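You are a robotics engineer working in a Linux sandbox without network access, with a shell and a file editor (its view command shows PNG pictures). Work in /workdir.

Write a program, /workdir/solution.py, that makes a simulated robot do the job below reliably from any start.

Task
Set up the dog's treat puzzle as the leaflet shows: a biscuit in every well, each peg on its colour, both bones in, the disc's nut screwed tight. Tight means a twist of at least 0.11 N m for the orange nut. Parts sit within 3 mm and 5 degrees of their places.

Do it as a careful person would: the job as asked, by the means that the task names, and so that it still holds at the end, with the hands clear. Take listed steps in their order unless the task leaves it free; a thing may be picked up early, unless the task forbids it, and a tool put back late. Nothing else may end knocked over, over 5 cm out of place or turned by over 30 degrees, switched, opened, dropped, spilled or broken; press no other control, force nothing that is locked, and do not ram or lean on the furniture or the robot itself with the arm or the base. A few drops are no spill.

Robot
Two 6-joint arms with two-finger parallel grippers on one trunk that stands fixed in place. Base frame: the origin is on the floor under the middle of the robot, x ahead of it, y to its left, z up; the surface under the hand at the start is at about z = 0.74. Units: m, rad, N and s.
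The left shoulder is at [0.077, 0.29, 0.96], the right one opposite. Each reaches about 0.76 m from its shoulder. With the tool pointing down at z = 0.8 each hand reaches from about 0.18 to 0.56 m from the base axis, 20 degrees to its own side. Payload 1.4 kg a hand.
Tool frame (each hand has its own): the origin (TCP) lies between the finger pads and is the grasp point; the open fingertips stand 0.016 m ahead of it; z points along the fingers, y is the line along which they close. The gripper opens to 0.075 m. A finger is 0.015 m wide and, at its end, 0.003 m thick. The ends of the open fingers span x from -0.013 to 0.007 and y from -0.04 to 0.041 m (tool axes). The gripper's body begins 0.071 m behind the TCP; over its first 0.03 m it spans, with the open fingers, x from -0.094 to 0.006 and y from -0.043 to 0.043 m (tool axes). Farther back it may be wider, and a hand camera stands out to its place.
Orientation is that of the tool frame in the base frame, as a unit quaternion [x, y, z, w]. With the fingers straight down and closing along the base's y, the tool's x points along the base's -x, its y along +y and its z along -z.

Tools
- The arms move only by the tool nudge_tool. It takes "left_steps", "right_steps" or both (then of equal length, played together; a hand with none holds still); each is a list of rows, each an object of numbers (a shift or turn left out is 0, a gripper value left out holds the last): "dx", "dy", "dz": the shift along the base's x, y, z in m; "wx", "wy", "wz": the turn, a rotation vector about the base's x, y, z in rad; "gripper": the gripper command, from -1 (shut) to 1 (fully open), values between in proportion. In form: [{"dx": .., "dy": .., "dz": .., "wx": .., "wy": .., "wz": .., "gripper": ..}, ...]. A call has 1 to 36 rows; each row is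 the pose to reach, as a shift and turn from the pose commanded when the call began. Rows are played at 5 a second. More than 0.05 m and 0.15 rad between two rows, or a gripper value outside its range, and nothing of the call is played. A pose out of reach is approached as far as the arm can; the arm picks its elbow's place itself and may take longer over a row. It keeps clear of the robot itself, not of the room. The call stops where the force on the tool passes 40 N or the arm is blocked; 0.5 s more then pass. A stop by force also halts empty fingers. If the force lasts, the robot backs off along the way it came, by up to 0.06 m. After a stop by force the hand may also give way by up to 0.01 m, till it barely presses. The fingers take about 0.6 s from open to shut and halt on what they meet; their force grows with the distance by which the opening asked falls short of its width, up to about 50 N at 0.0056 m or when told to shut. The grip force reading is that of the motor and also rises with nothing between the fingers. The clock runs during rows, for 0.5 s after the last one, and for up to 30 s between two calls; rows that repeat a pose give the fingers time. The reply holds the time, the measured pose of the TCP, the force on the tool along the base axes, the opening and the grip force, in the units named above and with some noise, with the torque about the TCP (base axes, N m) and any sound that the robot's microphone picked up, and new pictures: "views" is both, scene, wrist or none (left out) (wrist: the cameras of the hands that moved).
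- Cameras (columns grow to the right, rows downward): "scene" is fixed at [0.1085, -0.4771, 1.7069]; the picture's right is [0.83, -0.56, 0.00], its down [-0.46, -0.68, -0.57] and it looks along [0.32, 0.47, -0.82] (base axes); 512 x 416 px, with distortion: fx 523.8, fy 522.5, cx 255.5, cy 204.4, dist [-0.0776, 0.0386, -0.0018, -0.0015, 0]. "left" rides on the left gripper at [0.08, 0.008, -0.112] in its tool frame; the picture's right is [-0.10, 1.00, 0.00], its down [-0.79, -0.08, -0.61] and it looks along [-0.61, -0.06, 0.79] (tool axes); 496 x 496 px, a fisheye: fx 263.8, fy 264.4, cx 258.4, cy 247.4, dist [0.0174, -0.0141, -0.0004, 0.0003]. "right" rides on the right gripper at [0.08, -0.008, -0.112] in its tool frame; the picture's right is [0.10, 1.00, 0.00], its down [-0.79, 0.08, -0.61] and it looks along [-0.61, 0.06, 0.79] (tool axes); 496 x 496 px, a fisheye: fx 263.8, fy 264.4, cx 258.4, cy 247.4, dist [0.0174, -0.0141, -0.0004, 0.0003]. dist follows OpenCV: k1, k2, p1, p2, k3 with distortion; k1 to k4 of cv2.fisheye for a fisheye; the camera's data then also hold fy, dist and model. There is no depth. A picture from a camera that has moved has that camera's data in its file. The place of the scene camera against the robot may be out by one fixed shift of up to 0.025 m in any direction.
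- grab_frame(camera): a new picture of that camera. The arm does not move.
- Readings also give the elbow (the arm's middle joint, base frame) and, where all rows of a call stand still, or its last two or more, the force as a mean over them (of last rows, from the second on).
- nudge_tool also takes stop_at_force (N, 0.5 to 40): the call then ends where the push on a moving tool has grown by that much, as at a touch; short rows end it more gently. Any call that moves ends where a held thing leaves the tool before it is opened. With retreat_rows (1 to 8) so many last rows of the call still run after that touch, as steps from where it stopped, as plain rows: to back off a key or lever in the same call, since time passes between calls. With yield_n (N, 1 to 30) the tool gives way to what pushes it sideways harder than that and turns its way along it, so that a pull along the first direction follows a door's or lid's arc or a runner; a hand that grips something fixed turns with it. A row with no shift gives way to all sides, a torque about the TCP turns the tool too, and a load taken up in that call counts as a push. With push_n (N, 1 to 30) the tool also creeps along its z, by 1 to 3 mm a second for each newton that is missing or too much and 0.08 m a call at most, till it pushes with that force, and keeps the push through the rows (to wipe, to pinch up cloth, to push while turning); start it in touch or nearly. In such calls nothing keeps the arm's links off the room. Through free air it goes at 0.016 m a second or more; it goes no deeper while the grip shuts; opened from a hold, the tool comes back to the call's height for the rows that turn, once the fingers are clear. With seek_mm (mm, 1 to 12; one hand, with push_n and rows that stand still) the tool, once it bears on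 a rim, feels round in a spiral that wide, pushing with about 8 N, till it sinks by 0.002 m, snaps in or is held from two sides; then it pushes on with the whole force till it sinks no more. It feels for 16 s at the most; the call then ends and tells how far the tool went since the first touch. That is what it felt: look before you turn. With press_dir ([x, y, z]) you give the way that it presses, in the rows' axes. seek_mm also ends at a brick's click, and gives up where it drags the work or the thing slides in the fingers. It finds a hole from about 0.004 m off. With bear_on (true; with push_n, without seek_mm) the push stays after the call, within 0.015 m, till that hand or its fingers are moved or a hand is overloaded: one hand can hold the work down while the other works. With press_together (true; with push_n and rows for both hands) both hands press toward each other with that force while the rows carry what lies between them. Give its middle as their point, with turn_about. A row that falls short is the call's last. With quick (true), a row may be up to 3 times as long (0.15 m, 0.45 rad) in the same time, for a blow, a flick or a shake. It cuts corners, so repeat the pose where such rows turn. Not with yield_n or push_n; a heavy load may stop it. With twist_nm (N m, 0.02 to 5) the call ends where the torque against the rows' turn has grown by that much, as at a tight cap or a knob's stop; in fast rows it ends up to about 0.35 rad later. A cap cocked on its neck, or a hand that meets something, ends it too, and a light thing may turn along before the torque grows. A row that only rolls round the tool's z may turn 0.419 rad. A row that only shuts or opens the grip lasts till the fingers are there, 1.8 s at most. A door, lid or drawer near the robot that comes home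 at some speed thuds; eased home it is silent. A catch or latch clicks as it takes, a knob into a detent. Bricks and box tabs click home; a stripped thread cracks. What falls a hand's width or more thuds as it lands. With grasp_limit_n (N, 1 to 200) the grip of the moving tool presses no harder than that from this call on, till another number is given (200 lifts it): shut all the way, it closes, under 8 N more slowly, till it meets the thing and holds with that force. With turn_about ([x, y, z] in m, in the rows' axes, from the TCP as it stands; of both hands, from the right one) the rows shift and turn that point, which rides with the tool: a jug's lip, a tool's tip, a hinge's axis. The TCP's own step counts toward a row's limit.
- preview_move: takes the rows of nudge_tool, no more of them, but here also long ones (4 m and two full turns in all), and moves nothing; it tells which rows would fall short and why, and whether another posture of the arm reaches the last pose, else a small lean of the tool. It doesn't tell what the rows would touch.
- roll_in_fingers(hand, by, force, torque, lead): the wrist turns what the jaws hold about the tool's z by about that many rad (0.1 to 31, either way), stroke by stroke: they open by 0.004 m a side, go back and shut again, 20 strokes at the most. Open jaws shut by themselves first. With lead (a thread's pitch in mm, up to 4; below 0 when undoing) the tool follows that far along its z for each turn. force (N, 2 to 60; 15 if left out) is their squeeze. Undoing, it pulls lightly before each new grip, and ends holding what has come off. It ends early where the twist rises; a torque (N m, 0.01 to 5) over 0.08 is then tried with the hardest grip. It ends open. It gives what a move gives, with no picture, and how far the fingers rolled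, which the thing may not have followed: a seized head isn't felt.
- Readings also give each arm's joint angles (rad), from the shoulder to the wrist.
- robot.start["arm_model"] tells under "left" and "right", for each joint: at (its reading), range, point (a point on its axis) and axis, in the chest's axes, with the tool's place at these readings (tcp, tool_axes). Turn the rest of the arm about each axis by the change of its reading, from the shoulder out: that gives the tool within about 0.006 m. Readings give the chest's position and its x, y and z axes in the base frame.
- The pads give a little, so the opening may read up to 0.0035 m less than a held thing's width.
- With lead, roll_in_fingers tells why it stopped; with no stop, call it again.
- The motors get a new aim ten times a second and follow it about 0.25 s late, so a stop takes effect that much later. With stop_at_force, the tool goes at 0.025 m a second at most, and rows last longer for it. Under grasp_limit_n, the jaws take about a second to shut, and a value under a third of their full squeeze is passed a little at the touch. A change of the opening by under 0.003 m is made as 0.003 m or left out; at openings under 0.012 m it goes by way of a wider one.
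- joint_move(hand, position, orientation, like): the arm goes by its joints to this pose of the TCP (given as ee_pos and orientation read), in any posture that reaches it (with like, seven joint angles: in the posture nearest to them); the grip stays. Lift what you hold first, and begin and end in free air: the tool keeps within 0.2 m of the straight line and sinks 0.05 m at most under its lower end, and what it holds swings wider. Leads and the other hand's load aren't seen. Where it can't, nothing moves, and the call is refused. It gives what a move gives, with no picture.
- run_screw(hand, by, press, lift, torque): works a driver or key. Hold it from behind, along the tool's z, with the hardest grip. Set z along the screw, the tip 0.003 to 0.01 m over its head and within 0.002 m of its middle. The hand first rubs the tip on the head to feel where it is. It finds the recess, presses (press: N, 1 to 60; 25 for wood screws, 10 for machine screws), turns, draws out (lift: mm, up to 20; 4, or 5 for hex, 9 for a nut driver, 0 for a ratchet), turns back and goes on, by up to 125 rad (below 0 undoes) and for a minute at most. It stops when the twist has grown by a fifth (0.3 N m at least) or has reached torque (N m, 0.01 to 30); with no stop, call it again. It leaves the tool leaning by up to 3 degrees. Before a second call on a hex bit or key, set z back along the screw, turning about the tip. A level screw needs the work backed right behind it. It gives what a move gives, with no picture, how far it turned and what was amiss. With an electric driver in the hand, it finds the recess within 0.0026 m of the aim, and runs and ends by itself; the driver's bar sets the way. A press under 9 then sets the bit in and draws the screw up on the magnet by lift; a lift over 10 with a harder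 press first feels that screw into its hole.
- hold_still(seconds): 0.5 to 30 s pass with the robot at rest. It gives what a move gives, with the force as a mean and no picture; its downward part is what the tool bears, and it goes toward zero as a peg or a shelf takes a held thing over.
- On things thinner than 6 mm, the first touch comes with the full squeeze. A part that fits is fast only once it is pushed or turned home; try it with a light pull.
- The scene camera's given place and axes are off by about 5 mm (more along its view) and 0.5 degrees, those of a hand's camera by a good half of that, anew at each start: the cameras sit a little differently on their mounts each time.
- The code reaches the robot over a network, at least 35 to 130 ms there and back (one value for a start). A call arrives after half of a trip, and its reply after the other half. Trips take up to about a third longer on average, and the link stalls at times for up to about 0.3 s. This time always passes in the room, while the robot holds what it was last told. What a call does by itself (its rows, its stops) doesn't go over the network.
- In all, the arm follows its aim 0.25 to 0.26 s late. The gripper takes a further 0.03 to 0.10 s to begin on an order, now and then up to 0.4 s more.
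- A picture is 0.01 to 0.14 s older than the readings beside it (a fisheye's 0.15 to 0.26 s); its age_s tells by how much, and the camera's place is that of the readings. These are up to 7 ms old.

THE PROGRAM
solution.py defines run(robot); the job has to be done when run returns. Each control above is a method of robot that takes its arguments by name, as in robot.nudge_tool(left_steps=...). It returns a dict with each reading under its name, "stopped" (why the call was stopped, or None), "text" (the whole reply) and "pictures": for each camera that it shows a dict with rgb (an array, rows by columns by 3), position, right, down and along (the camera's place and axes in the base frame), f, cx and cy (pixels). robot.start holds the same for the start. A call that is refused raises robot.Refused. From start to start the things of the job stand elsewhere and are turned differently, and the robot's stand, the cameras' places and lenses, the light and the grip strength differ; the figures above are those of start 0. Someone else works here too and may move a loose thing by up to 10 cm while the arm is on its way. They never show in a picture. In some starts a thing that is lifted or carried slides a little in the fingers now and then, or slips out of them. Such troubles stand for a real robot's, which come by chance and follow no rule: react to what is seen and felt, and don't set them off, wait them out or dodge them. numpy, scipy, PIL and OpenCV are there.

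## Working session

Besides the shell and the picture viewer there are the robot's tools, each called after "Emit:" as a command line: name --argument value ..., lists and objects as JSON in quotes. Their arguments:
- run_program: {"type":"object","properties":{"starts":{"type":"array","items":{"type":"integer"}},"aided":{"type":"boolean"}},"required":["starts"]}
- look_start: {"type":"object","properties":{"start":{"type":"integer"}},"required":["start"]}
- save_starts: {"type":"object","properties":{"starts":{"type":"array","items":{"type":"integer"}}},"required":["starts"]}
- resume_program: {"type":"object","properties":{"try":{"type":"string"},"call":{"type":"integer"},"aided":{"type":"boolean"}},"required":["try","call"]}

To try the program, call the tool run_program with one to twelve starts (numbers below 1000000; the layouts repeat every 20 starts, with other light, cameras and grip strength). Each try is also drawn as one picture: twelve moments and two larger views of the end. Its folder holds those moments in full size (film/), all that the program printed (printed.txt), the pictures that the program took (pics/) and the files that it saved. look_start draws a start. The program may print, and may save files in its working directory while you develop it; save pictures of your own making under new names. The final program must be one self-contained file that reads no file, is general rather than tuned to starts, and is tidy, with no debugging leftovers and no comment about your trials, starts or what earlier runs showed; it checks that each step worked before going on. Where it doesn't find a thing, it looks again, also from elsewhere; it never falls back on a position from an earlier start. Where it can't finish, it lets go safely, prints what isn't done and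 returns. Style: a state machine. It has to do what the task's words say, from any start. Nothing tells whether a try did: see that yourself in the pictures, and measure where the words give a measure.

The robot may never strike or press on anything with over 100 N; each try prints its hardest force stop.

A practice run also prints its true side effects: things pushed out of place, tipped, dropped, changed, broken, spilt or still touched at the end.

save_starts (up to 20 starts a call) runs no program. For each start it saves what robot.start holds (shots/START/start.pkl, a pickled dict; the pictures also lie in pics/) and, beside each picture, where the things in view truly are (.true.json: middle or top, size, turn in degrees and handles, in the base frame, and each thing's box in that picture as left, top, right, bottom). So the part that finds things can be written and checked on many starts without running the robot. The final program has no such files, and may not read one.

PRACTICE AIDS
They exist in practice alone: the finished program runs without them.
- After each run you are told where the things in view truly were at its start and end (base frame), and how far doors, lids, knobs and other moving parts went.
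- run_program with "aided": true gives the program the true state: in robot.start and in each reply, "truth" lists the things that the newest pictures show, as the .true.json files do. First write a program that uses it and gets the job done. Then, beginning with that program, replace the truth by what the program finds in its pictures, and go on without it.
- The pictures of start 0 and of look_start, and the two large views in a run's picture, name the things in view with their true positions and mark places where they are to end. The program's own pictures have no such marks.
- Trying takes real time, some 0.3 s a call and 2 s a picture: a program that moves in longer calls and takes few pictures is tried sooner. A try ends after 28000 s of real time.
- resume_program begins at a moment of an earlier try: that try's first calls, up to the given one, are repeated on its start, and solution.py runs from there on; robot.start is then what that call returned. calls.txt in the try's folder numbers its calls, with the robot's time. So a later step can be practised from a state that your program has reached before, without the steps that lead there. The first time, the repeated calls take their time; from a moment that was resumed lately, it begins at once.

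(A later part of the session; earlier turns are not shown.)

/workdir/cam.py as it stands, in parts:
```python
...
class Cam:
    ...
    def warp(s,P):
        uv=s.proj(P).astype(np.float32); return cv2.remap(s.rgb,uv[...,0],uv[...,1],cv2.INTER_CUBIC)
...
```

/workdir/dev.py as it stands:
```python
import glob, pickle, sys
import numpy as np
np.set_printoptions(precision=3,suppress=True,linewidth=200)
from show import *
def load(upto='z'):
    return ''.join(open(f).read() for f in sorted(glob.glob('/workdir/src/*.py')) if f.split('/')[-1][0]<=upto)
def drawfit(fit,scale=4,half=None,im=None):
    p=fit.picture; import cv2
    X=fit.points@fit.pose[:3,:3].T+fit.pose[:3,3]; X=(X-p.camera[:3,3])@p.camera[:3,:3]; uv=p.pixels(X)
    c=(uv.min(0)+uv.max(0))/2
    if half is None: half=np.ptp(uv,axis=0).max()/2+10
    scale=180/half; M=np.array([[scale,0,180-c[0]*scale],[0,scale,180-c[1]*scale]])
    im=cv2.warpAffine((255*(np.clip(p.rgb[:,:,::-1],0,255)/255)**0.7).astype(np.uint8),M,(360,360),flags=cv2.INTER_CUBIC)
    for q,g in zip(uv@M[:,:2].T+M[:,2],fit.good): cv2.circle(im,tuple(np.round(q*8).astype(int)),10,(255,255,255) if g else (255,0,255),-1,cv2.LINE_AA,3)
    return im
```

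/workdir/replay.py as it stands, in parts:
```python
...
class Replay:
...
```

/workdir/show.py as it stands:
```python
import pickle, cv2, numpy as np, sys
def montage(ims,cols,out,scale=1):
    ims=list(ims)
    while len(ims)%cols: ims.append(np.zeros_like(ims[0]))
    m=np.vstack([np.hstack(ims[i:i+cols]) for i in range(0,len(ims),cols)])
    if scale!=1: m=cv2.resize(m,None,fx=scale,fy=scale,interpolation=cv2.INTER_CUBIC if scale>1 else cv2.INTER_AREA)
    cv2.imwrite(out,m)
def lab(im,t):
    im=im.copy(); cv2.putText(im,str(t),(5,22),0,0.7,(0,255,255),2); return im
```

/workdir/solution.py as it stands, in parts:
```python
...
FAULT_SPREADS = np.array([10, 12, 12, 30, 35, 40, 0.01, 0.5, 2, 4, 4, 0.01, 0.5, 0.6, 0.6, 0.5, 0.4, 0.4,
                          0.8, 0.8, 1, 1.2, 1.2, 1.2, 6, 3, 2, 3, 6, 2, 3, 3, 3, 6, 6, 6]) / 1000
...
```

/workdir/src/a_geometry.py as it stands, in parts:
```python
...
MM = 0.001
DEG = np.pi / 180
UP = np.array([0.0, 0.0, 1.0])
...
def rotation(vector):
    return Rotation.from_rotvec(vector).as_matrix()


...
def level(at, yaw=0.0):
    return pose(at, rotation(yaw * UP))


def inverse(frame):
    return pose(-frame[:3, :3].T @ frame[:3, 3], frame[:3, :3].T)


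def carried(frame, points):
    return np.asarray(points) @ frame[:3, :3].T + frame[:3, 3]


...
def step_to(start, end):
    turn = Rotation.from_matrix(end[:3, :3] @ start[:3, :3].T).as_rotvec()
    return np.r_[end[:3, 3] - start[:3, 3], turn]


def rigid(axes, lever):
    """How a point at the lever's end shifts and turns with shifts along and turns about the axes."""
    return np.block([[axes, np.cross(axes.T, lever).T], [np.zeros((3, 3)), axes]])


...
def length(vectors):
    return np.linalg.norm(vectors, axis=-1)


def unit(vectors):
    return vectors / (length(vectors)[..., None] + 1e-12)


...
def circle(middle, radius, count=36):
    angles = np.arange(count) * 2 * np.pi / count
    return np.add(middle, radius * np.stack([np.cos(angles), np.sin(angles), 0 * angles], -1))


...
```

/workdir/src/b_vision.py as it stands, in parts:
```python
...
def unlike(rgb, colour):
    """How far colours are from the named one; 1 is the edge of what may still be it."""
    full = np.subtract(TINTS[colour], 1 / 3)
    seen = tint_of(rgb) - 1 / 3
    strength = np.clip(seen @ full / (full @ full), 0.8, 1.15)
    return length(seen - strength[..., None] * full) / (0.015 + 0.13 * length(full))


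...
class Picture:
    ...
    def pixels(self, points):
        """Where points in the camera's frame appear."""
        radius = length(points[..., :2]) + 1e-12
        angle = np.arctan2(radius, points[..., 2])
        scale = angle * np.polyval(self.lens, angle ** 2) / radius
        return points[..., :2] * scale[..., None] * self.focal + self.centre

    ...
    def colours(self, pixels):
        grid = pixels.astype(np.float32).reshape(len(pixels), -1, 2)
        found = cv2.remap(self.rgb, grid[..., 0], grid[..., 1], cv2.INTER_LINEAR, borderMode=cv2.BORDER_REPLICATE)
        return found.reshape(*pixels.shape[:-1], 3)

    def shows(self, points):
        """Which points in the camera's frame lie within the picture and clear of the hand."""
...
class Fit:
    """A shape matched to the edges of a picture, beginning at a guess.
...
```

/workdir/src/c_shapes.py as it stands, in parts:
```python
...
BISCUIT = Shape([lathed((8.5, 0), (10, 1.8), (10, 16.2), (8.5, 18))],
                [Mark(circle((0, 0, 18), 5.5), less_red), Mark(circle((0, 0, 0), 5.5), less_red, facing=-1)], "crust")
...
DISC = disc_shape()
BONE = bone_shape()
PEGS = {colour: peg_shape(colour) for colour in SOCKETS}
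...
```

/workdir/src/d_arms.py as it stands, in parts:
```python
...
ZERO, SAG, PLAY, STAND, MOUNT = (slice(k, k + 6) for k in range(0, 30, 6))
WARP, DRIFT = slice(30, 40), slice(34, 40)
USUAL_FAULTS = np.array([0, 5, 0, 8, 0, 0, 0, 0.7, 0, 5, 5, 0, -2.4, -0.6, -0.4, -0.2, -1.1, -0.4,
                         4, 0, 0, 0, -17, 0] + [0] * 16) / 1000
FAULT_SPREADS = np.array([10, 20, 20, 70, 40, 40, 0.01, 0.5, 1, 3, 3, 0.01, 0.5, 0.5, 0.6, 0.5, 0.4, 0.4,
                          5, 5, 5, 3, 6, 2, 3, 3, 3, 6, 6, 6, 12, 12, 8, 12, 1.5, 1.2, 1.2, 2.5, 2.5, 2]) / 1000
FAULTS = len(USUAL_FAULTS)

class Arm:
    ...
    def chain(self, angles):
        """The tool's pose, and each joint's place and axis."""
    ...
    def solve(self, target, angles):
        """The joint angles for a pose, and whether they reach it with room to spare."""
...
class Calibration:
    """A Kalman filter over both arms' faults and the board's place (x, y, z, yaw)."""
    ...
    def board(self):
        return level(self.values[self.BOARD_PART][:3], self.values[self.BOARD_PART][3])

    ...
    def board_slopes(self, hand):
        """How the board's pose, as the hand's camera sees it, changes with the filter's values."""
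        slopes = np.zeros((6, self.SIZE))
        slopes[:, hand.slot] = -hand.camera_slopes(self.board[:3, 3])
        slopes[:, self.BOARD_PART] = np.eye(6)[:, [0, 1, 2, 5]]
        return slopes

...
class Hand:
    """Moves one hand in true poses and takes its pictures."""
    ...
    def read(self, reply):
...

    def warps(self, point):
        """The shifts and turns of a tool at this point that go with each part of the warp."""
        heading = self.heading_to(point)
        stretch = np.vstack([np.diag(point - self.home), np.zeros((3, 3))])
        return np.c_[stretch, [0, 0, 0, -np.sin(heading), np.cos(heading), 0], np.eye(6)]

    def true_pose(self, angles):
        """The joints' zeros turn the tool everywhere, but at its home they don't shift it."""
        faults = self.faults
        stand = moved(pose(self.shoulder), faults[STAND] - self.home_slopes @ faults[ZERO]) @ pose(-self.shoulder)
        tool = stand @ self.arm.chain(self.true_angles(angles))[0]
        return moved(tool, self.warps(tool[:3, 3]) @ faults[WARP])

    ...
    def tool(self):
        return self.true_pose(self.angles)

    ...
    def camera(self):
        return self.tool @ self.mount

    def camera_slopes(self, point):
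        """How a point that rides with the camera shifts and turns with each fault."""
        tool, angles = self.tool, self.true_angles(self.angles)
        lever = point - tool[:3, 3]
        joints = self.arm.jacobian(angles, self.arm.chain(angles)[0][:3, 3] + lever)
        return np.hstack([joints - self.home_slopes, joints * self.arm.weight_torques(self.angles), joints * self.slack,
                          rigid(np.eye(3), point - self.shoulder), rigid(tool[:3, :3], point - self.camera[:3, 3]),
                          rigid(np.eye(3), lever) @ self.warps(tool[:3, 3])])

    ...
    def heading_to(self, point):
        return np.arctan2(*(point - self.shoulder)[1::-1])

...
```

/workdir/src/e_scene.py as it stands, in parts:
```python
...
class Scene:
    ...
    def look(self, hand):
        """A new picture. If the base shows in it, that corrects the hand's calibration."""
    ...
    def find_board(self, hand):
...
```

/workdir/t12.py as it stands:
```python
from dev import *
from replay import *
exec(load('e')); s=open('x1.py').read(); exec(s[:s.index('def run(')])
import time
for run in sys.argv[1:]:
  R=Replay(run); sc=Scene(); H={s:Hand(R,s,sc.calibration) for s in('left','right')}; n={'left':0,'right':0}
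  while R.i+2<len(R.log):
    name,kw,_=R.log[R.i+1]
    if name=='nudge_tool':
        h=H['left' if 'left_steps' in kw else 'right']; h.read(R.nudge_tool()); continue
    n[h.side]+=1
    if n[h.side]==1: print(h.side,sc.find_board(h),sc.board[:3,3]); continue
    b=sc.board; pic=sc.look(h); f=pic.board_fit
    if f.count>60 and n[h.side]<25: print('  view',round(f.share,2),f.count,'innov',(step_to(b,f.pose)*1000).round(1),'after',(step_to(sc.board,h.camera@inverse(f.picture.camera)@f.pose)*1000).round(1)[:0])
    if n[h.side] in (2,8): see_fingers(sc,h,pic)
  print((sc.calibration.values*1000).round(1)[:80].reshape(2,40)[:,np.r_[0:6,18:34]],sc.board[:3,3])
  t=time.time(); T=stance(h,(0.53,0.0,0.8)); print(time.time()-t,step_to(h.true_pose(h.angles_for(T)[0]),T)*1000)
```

```bash
cd /workdir && cat > t9.py <<'EOF'
from dev import *
from replay import *
exec(load('e'))
import itertools
def study(runs,side,zero):
  R=Replay(runs[0]); cal=Calibration(); h=Hand(R,side,cal)
  obs=[o for run in runs for o in pickle.load(open(f'tmp/obs_{run}.pkl','rb'))[2] if o[0]==side]
  v0=cal.values.copy(); cal.values[h.slot][:6]=zero; cal.values[80:]=[0.534,0.085,0.778,0]; v0[80:]=cal.values[80:]
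  idx=np.r_[np.arange(84)[h.slot][:30],80:84]; M=[];S=[];N=[];X={}
  for _,a,t,s,seen,info,c in obs:
    h.angles,h.slack=a,s; sl=cal.board_slopes(h)
    M.append(step_to(cal.board,h.camera@seen)+sl@(cal.values-v0)); S.append(sl[:,idx]); N.append(np.linalg.inv(info)+np.diag(np.square([5e-4]*3+[1.5e-3]*3)))
    T,P,A=h.arm.chain(a); b=cal.board[:3,3]; G=rigid(rotation(A[0]*a[0]),b-T[:3,3]); u=(a[:4]-[0.3 if side=='left' else 0.5,0.8,1.1,1.0])/[0.4,0.25,0.4,0.35]
    def add(n,v): X.setdefault(n,[]).append(v)
    add('warp',(rigid(np.eye(3),b-T[:3,3])@h.warps(T[:3,3]))[:,:4]*[.012,.012,.008,.012])
    add('radial',G[:,[0,2,4]]*[.012,.0001,.012])
    add('lin',np.kron(np.r_[1,u],G*([1e-3]*3+[1.5e-3]*3)))
    add('quad',np.kron([u[i]*u[j] for i in range(4) for j in range(i+1)],G[:,:3]*5e-4))
    add('elbow',np.kron([1,u[2],u[2]**2,u[0],u[0]**2],G[:,[0,1,2]]*2e-3))
    add('elb2',np.kron([1,1/(a[2]-0.25)],G[:,[0,2,4]]*[5e-3,2e-3,5e-3]))
  M=np.concatenate(M); S=np.vstack(S); X={k:np.vstack(v) for k,v in X.items()}
  from scipy.linalg import block_diag
  K0=(S*np.r_[FAULT_SPREADS[:30],.1,.1,.1,.1]**2)@S.T+block_diag(*N)
  for names in ([],['warp'],['radial'],['lin'],['lin','radial'],['lin','quad'],['elbow'],['elbow','radial'],['elb2','radial'],['elb2','warp'],['lin','quad','radial']):
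    K=K0+sum(X[n]@X[n].T for n in names); Ki=np.linalg.inv(K); al=Ki@M
    loo=np.array([np.linalg.solve(Ki[i:i+6,i:i+6],al[i:i+6]) for i in range(0,len(M),6)])
    print(side,names,'nll',round(M@al+np.linalg.slogdet(K)[1]-np.linalg.slogdet(K0)[1]),'loo rms',(np.sqrt((loo**2).mean(0))*1000).round(2))
study(['008_start15','009_start15'],'left',[0,0.01,-0.026,0.15,0.024,-0.024]); study(['008_start5'],'left',[0,0,0,0.1,-0.01,0.04]);  study(['008_start15'],'right',[0,0,0,0,0,0])
EOF
python3 t9.py
```

```text
left [] nll 1197 loo rms [2.04 1.37 0.93 2.18 2.33 1.43]
left ['warp'] nll 636 loo rms [1.39 0.84 0.89 1.71 2.22 1.26]
left ['radial'] nll 767 loo rms [1.49 0.88 1.11 1.64 2.35 1.25]
left ['lin'] nll 589 loo rms [1.4  0.85 0.8  1.19 2.1  1.31]
left ['lin', 'radial'] nll 545 loo rms [1.28 0.78 0.87 1.17 2.07 1.28]
left ['lin', 'quad'] nll 346 loo rms [0.86 0.62 0.58 1.13 2.02 1.26]
left ['elbow'] nll 359 loo rms [0.94 0.65 0.58 1.2  1.96 1.21]
left ['elbow', 'radial'] nll 362 loo rms [0.94 0.65 0.6  1.22 1.96 1.21]
left ['elb2', 'radial'] nll 313 loo rms [0.97 0.51 0.54 1.23 1.97 1.2 ]
left ['elb2', 'warp'] nll 299 loo rms [0.92 0.51 0.51 1.2  1.95 1.22]
left ['lin', 'quad', 'radial'] nll 344 loo rms [0.87 0.62 0.57 1.14 2.02 1.26]
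left [] nll 157 loo rms [2.03 1.03 0.72 3.93 2.35 1.43]
left ['warp'] nll 76 loo rms [1.27 0.52 0.54 2.64 1.8  1.34]
left ['radial'] nll 85 loo rms [1.18 0.5  0.72 2.6  1.87 1.28]
left ['lin'] nll 74 loo rms [0.96 0.45 0.51 2.74 1.48 0.81]
left ['lin', 'radial'] nll 72 loo rms [0.88 0.46 0.52 2.65 1.43 0.75]
left ['lin', 'quad'] nll 78 loo rms [1.   0.58 0.53 2.8  1.46 0.79]
left ['elbow'] nll 74 loo rms [0.62 0.41 0.51 2.77 1.38 1.27]
left ['elbow', 'radial'] nll 76 loo rms [0.61 0.4  0.53 2.75 1.37 1.26]
left ['elb2', 'radial'] nll 64 loo rms [0.8  0.58 0.59 2.7  1.9  1.35]
left ['elb2', 'warp'] nll 60 loo rms [0.61 0.5  0.56 2.66 1.68 1.35]
left ['lin', 'quad', 'radial'] nll 78 loo rms [0.97 0.59 0.52 2.74 1.44 0.77]
right [] nll 41 loo rms [0.64 0.63 0.53 1.34 2.8  3.22]
right ['warp'] nll 48 loo rms [0.58 0.48 0.56 1.4  2.74 3.23]
right ['radial'] nll 46 loo rms [0.68 0.55 0.55 1.4  2.69 3.22]
right ['lin'] nll 56 loo rms [0.62 0.42 0.56 1.22 2.62 2.26]
right ['lin', 'radial'] nll 59 loo rms [0.62 0.39 0.55 1.22 2.61 2.25]
right ['lin', 'quad'] nll 65 loo rms [0.6  0.5  0.42 1.16 2.66 2.21]
right ['elbow'] nll 66 loo rms [0.67 0.53 0.49 1.37 2.69 3.26]
right ['elbow', 'radial'] nll 69 loo rms [0.68 0.54 0.47 1.38 2.67 3.26]
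right ['elb2', 'radial'] nll 54 loo rms [0.7  0.57 0.58 1.42 2.93 3.23]
right ['elb2', 'warp'] nll 56 loo rms [0.6  0.5  0.59 1.45 3.   3.23]
right ['lin', 'quad', 'radial'] nll 68 loo rms [0.6  0.45 0.44 1.16 2.65 2.2 ]
```

```bash
cd /workdir && python3 - <<'EOF'
s=open('src/d_arms.py').read()
s=s.replace("WARP, DRIFT = slice(30, 40), slice(34, 40)","WARP, DRIFT = slice(30, 45), slice(39, 45)").replace("+ [0] * 16)","+ [0] * 21)")
s=s.replace("6, 6, 6, 12, 12, 8, 12, 1.5, 1.2, 1.2, 2.5, 2.5, 2]) / 1000","6, 6, 6,\n                          12, 12, 8, 5, 2, 12, 4, 2, 4, 0.9, 0.7, 0.7, 1.5, 2, 1.5]) / 1000")
a=s.index('    def warps'); b=s.index('    def true_pose')
s=s[:a]+'''    def warps(self, angles, point):
        """The shifts and turns of a tool at this point that go with each part of the warp."""
        stretch = np.vstack([np.diag(point - self.home), np.zeros((3, 3))])
        in_plane = rigid(rotation(self.heading_to(point) * UP), np.zeros(3))[:, [0, 2, 4]]
        straightness = 1 / max(angles[2] - 0.25, 0.25) - 1
        return np.hstack([stretch, in_plane, straightness * in_plane, np.eye(6)])

'''+s[b:]
s=s.replace("self.warps(tool[:3, 3]) @ faults","self.warps(angles, tool[:3, 3]) @ faults").replace("@ self.warps(tool[:3, 3])])","@ self.warps(self.angles, tool[:3, 3])])")
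open('src/d_arms.py','w').write(s)
s=open('t12.py').read().replace("[:80].reshape(2,40)","[:90].reshape(2,45)").replace("18:34","18:39"); open('t12.py','w').write(s)
EOF
python3 t12.py 008_start15 | cut -c1-200
```

```text
left True [0.536 0.087 0.783]
  view 0.93 748 innov [ 1.9 -1.5 -0.6 -5.9 -4.2  3.3] after []
  fingers 0.87 156 [ 0.558 -0.438 -0.337  7.664 -3.53   1.547]
  view 0.97 380 innov [ 0.8  1.6 -0.6  0.9 -2.5  2. ] after []
  view 0.96 799 innov [ 9.9 -6.9  1.5 -3.5 -4.5  0.2] after []
  view 0.97 734 innov [ 0.2  0.2  1.4 -0.9 -0.7  0.9] after []
  view 0.79 425 innov [-0.4  0.5  5.5 -0.6 -2.7 -0.8] after []
  view 0.96 684 innov [ 0.6 -0.8 -1.4 -0.2  1.3  1.2] after []
  view 0.89 774 innov [-1.7  0.2 -0.9  0.8  4.3  0.1] after []
  fingers 0.95 174 [0.02  0.039 0.313 5.092 1.388 1.203]
  view 0.96 595 innov [-0.1 -0.3 -0.2 -2.3  1.9 -0.5] after []
  view 0.98 318 innov [-0.5 -0.8  0.6 -4.6  0.9 -1.5] after []
  view 0.94 329 innov [-1.1 -0.7 -1.  -1.   3.5 -2. ] after []
  view 0.9 116 innov [-0.6  0.4  1.7 -4.9  6.  -9.3] after []
  view 0.96 240 innov [-1.1  0.   1.7 -2.4  4.3 -6. ] after []
right True [0.535 0.084 0.78 ]
  view 0.96 704 innov [-0.1  0.4 -0.   1.5  1.3  0.2] after []
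  fingers 0.87 160 [ 0.192 -0.623 -1.642 -5.941  1.134 -1.328]
  view 0.97 349 innov [ 0.6 -0.6 -0.5 -0.9  0.3 -0.5] after []
  view 0.83 706 innov [ 0.3  0.1  0.6  2.7 -1.6 -0.8] after []
  view 0.97 637 innov [ 0.1 -0.2 -0.4  0.4  1.6  0.9] after []
  view 0.79 382 innov [ 0.2  0.9  0.  -0.4 -2.4 -0.9] after []
  view 0.95 620 innov [-0.8  0.2 -0.1  0.9  2.7  1.8] after []
  view 0.95 827 innov [0.1 0.4 0.1 0.4 1.5 1.4] after []
  fingers 0.95 174 [-0.012 -0.04   0.14  -2.049  1.283 -0.723]
  view 1.0 225 innov [-0.1 -1.   0.3 -0.8  0.2 -3. ] after []
  view 0.83 280 innov [-2.  -0.7  1.1  0.1  5.2  2. ] after []
  view 0.79 129 innov [ 0.5  0.3 -0.5  0.8 -4.5 -0.8] after []
  view 0.96 106 innov [-1.5 -0.6  0.6 -0.9  2.9  7. ] after []
  view 0.86 183 innov [-0.  -1.1 -0.  -1.4  0.6  2.2] after []
  view 0.93 129 innov [-0.3 -0.7  0.8  2.4  5.9  6.3] after []
[[  1.2  10.2  27.2  99.4  28.9 -22.8   4.    0.    0.4   5.3 -13.2  -0.   -1.2   0.2   0.   -2.   -0.8  -0.7 -16.   -1.8  -4.7   0.1   0.1  -8.1  -8.6  -1.7   1.2]
 [  0.    7.2   1.8 -14.2  10.7  -9.1   4.   -0.   -0.4  -1.5 -15.7  -0.   -0.    0.9   1.9   3.8  -1.5  -0.8   1.8  -3.5  -1.8  -0.   -0.1   0.6   0.2   0.3  -1.3]] [0.535 0.084 0.779]
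0.13162851333618164 [-0.    -0.001 -0.    -0.001  0.002  0.002]
```

```bash
cd /workdir && cat > pics.py <<'EOF'
# replays a run's calibration and yields its pictures
from dev import *
from replay import *
def pictures(run,g):
    R=Replay(run); sc=g['Scene'](); H={s:g['Hand'](R,s,sc.calibration) for s in('left','right')}; n={'left':0,'right':0}
    while R.i+2<len(R.log):
        name,kw,_=R.log[R.i+1]
        if name=='nudge_tool':
            h=H['left' if 'left_steps' in kw else 'right']; h.read(R.nudge_tool()); continue
        n[h.side]+=1
        if n[h.side]==1: sc.find_board(h); continue
        pic=sc.look(h); yield sc,h,pic,R.i
EOF
cat > t13.py <<'EOF'
from pics import *
exec(load('e'))
P=[(i,h.side,p) for sc,h,p,i in pictures('008_start15',globals())]
print([(i,s) for i,s,p in P])
ims=[]
for k in (8,21,22,27):
    p=P[k][2]; sm=cv2.GaussianBlur(p.rgb,(0,0),0.8)
    names=['red','yellow','blue','green','orange','crust','cream','marrow']; cols=[(0,0,255),(0,255,255),(255,0,0),(0,255,0),(0,128,255),(255,0,255),(255,255,255),(128,128,255)]
    U=np.array([unlike(sm,c) for c in names]); im=np.array(cols,np.uint8)[U.argmin(0)]*((U.min(0)<1)&(sm.mean(-1)>25))[...,None].astype(np.uint8)
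    ims+=[np.clip(p.rgb[:,:,::-1],0,255).astype(np.uint8)[:330],im[:330]]
montage(ims,2,'tmp/m.png',1)
EOF
python3 t13.py
```

```text
[(6, 'left'), (9, 'left'), (12, 'left'), (15, 'left'), (18, 'left'), (21, 'left'), (24, 'left'), (27, 'left'), (30, 'left'), (33, 'left'), (36, 'left'), (39, 'left'), (42, 'left'), (45, 'left'), (53, 'right'), (56, 'right'), (59, 'right'), (62, 'right'), (65, 'right'), (68, 'right'), (71, 'right'), (74, 'right'), (77, 'right'), (80, 'right'), (83, 'right'), (86, 'right'), (89, 'right'), (92, 'right'), (95, 'right'), (98, 'right'), (101, 'right'), (104, 'right')]
```

View /workdir/tmp/m.png

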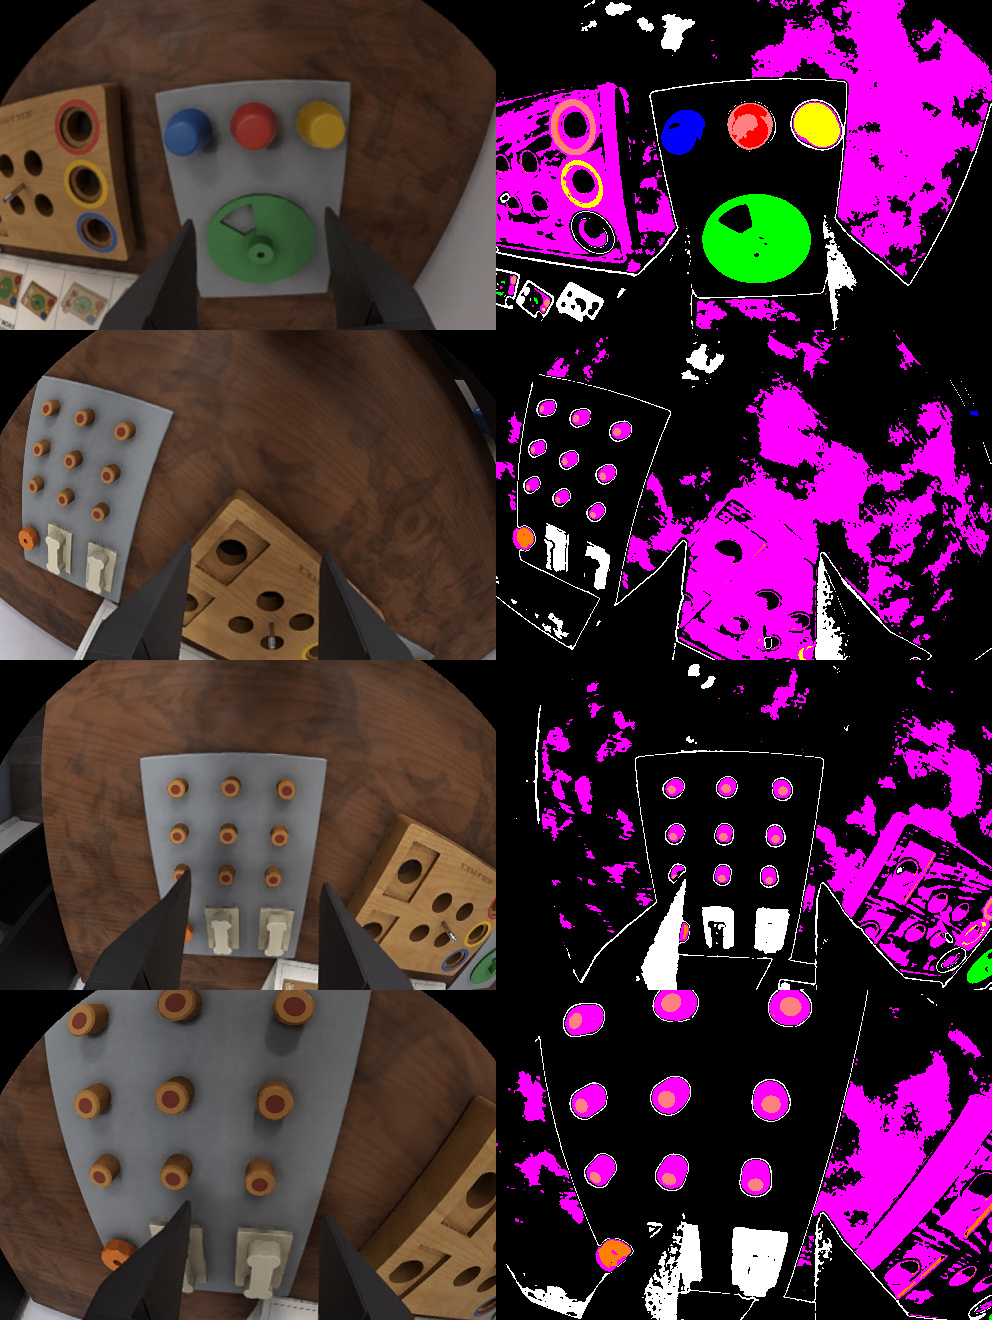

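```bash
cd /workdir && cat > t14.py <<'EOF'
from pics import *
exec(load('e'))
import json
for run,st in (('008_start15',15),('006_start0',0),('008_start5',5)):
  T=json.load(open(f'shots/{st}/pics/000_scene.true.json'))['things']; S={}
  if run.startswith('006'): continue
  for sc,h,p,i in pictures(run,globals()):
    W=sc.board@inverse(level((0.53,0.085,0.778)))
    def take(name,X):
        X=carried(inverse(p.camera),X); X=X[p.shows(X)]
        if len(X): S.setdefault((h.side,name),[]).append(p.colours(p.pixels(X)))
    for t in T:
        sh={'dog biscuit':BISCUIT,'bone lid':BONE,'green disc':DISC,'red peg':PEGS['red'],'blue peg':PEGS['blue'],'yellow peg':PEGS['yellow']}.get(t['name'])
        if sh is None: continue
        G=W@level((*t['centre'][:2],0.748),(t['yaw']+(90 if sh is BONE else 0))*DEG)
        if length(G[:3,3]-p.camera[:3,3])>0.3: continue
        f=Fit(p,sh,G,[.005]*3+[.01,.01,.05],(5,3,2))
        if f.share<0.8 or f.count<25: continue
        e=carried(inverse(f.pose),p.camera[:3,3]); d=unit(e*[1,1,0])
        if sh is BISCUIT:
            take('marrow',carried(f.pose,circle((0,0,18),2.5,6)*MM)); take('crust',carried(f.pose,circle((0,0,18),7.5,8)*MM))
            if e[2]<2*length(e[:2]): take('crustside',carried(f.pose,np.array([d*.01+UP*z for z in(.006,.01)])))
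            take('mat',carried(f.pose,circle((0,0,0),24,8)*MM))
        elif sh is BONE: take('bonetop',carried(f.pose,np.array([(x,0,24) for x in range(-25,26,5)])*MM)); take('boneplate',carried(f.pose,np.array([(-36,y,6) for y in (-19,19)])*MM))
        elif sh is DISC: take('green',carried(f.pose,circle((0,0,6),65,12)*MM))
        else: take(sh.colour,carried(f.pose,circle((0,0,42),10,6)*MM)); take(sh.colour+'side',carried(f.pose,np.array([d*.022+UP*.008,d*.016+UP*.03])))
    take('table',np.array([(x,y,0.74) for x in np.arange(.3,.39,.01) for y in np.arange(-.1,.2,.02)]))
    take('wood',carried(sc.board,np.array([(x,y,0) for x in (-85,85) for y in range(-60,61,10)])*MM))
  for k in sorted(S):
    c=np.vstack(S[k])+6; F=np.c_[np.log(c[:,0]/c[:,1]),np.log(c[:,1]/c[:,2]),c.mean(1)-6]
    print(run[4:],*k,len(c),*[np.percentile(F[:,j],[5,50,95]).round(2 if j<2 else 0) for j in range(3)])
EOF
python3 t14.py
```

```text
start15 left blue 36 [-0.46 -0.4  -0.35] [-0.47 -0.43 -0.4 ] [68. 78. 92.]
start15 left blueside 14 [-0.53 -0.46 -0.35] [-0.54 -0.5  -0.47] [41. 52. 67.]
start15 left crust 8 [0.28 0.32 0.34] [0.3  0.44 0.52] [113. 122. 124.]
start15 left crustside 2 [0.45 0.46 0.47] [0.56 0.57 0.59] [46. 49. 51.]
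start15 left green 15 [-0.52 -0.47 -0.4 ] [0.41 0.49 0.54] [56. 68. 78.]
start15 left marrow 6 [0.63 0.64 0.66] [0.28 0.31 0.36] [74. 76. 76.]
start15 left mat 8 [0.01 0.02 0.28] [0.01 0.02 0.36] [109. 123. 126.]
start15 left red 24 [0.91 1.   1.1 ] [0.12 0.14 0.19] [65. 71. 85.]
start15 left redside 8 [1.04 1.17 1.23] [0.15 0.17 0.21] [52. 57. 60.]
start15 left table 854 [0.27 0.35 0.41] [0.17 0.25 0.34] [48. 66. 78.]
start15 left wood 210 [0.28 0.3  0.36] [0.41 0.46 0.49] [ 74.  99. 109.]
start15 left yellow 30 [0.26 0.26 0.29] [1.08 1.21 1.37] [ 73.  98. 119.]
start15 left yellowside 10 [0.29 0.31 0.34] [1.24 1.4  1.56] [57. 69. 84.]
start15 right boneplate 24 [0.04 0.06 0.09] [0.12 0.14 0.18] [ 85. 147. 165.]
start15 right bonetop 99 [0.04 0.05 0.07] [0.11 0.13 0.14] [108. 165. 178.]
start15 right crust 358 [0.28 0.35 0.42] [0.38 0.54 0.6 ] [ 52.  91. 119.]
start15 right crustside 52 [0.4  0.42 0.46] [0.51 0.54 0.58] [25. 46. 59.]
start15 right marrow 288 [0.67 0.71 0.75] [0.15 0.19 0.23] [29. 53. 71.]
start15 right mat 339 [-0.02 -0.    0.07] [-0.04 -0.02  0.02] [ 51.  93. 121.]
start15 right table 805 [0.34 0.38 0.41] [0.26 0.31 0.36] [42. 53. 71.]
start15 right wood 209 [0.26 0.29 0.35] [0.39 0.45 0.49] [ 75.  98. 114.]
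start5 left blue 39 [-0.5  -0.39 -0.34] [-0.5  -0.45 -0.42] [ 72.  86. 104.]
start5 left blueside 16 [-0.54 -0.49 -0.39] [-0.55 -0.52 -0.45] [41. 52. 72.]
start5 left green 16 [-0.51 -0.44 -0.38] [0.43 0.48 0.52] [55. 71. 86.]
start5 left red 24 [0.87 0.98 1.08] [0.11 0.15 0.18] [70. 82. 95.]
start5 left redside 8 [1.01 1.14 1.25] [0.09 0.15 0.17] [53. 56. 63.]
start5 left table 863 [0.24 0.32 0.39] [0.14 0.23 0.32] [59. 73. 94.]
start5 left wood 206 [0.27 0.29 0.37] [0.39 0.45 0.52] [ 76. 112. 125.]
start5 left yellow 24 [0.25 0.26 0.28] [1.15 1.28 1.38] [ 98. 112. 122.]
start5 left yellowside 8 [0.27 0.29 0.34] [1.13 1.41 1.86] [55. 85. 99.]
start5 right boneplate 2 [0.04 0.05 0.05] [0.13 0.13 0.13] [174. 176. 178.]
start5 right bonetop 11 [0.04 0.05 0.06] [0.12 0.12 0.13] [187. 189. 192.]
start5 right crust 16 [0.33 0.33 0.35] [0.48 0.52 0.55] [114. 121. 123.]
start5 right marrow 12 [0.65 0.66 0.7 ] [0.16 0.18 0.21] [70. 71. 76.]
start5 right mat 14 [-0.03 -0.02 -0.02] [-0.04 -0.03 -0.01] [117. 124. 141.]
start5 right table 214 [0.31 0.35 0.39] [0.22 0.29 0.35] [48. 58. 69.]
start5 right wood 35 [0.28 0.31 0.35] [0.42 0.46 0.5 ] [ 79.  96. 116.]
```

```bash
cd /workdir && cat > t13.py <<'EOF'
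from pics import *
exec(load('e'))
P=[(i,h.side,p) for sc,h,p,i in pictures('008_start15',globals())]
p=P[27][2]; im=p.rgb
print(im[108,150:200:3].round().astype(int).tolist())
print(im[262,100:140:3].round().astype(int).tolist())
print(im[230,420:440:5].round().astype(int).tolist(),im[100,420:440:5].round().astype(int).tolist())
z=lambda p,x,y,r:cv2.resize(np.clip(p.rgb[y-r:y+r,x-r:x+r,::-1]*1.4,0,255).astype(np.uint8),(400,400),interpolation=cv2.INTER_CUBIC)
q=P[31][2]
montage([z(p,175,108,35),z(P[21][2],40,210,35),cv2.resize(np.clip(q.rgb[:,:,::-1]*1.4,0,255).astype(np.uint8)[100:350,130:380],(400,400),interpolation=cv2.INTER_CUBIC)],3,'tmp/m.png')
EOF
python3 t13.py
```

```text
[[94, 96, 98], [98, 93, 92], [137, 99, 61], [138, 96, 53], [89, 40, 23], [91, 43, 35], [91, 42, 33], [91, 43, 35], [91, 41, 35], [89, 40, 29], [136, 93, 59], [133, 90, 50], [100, 62, 29], [61, 36, 15], [47, 33, 22], [67, 66, 66], [72, 73, 74]]
[[78, 50, 31], [162, 89, 37], [186, 101, 39], [183, 99, 40], [185, 101, 44], [183, 102, 48], [178, 108, 66], [121, 60, 25], [111, 50, 16], [118, 59, 24], [86, 37, 12], [70, 38, 24], [34, 26, 24], [32, 30, 30]]
[[72, 47, 23], [142, 109, 70], [148, 112, 69], [152, 118, 76]] [[80, 50, 32], [82, 52, 35], [85, 54, 37], [82, 52, 35]]
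```

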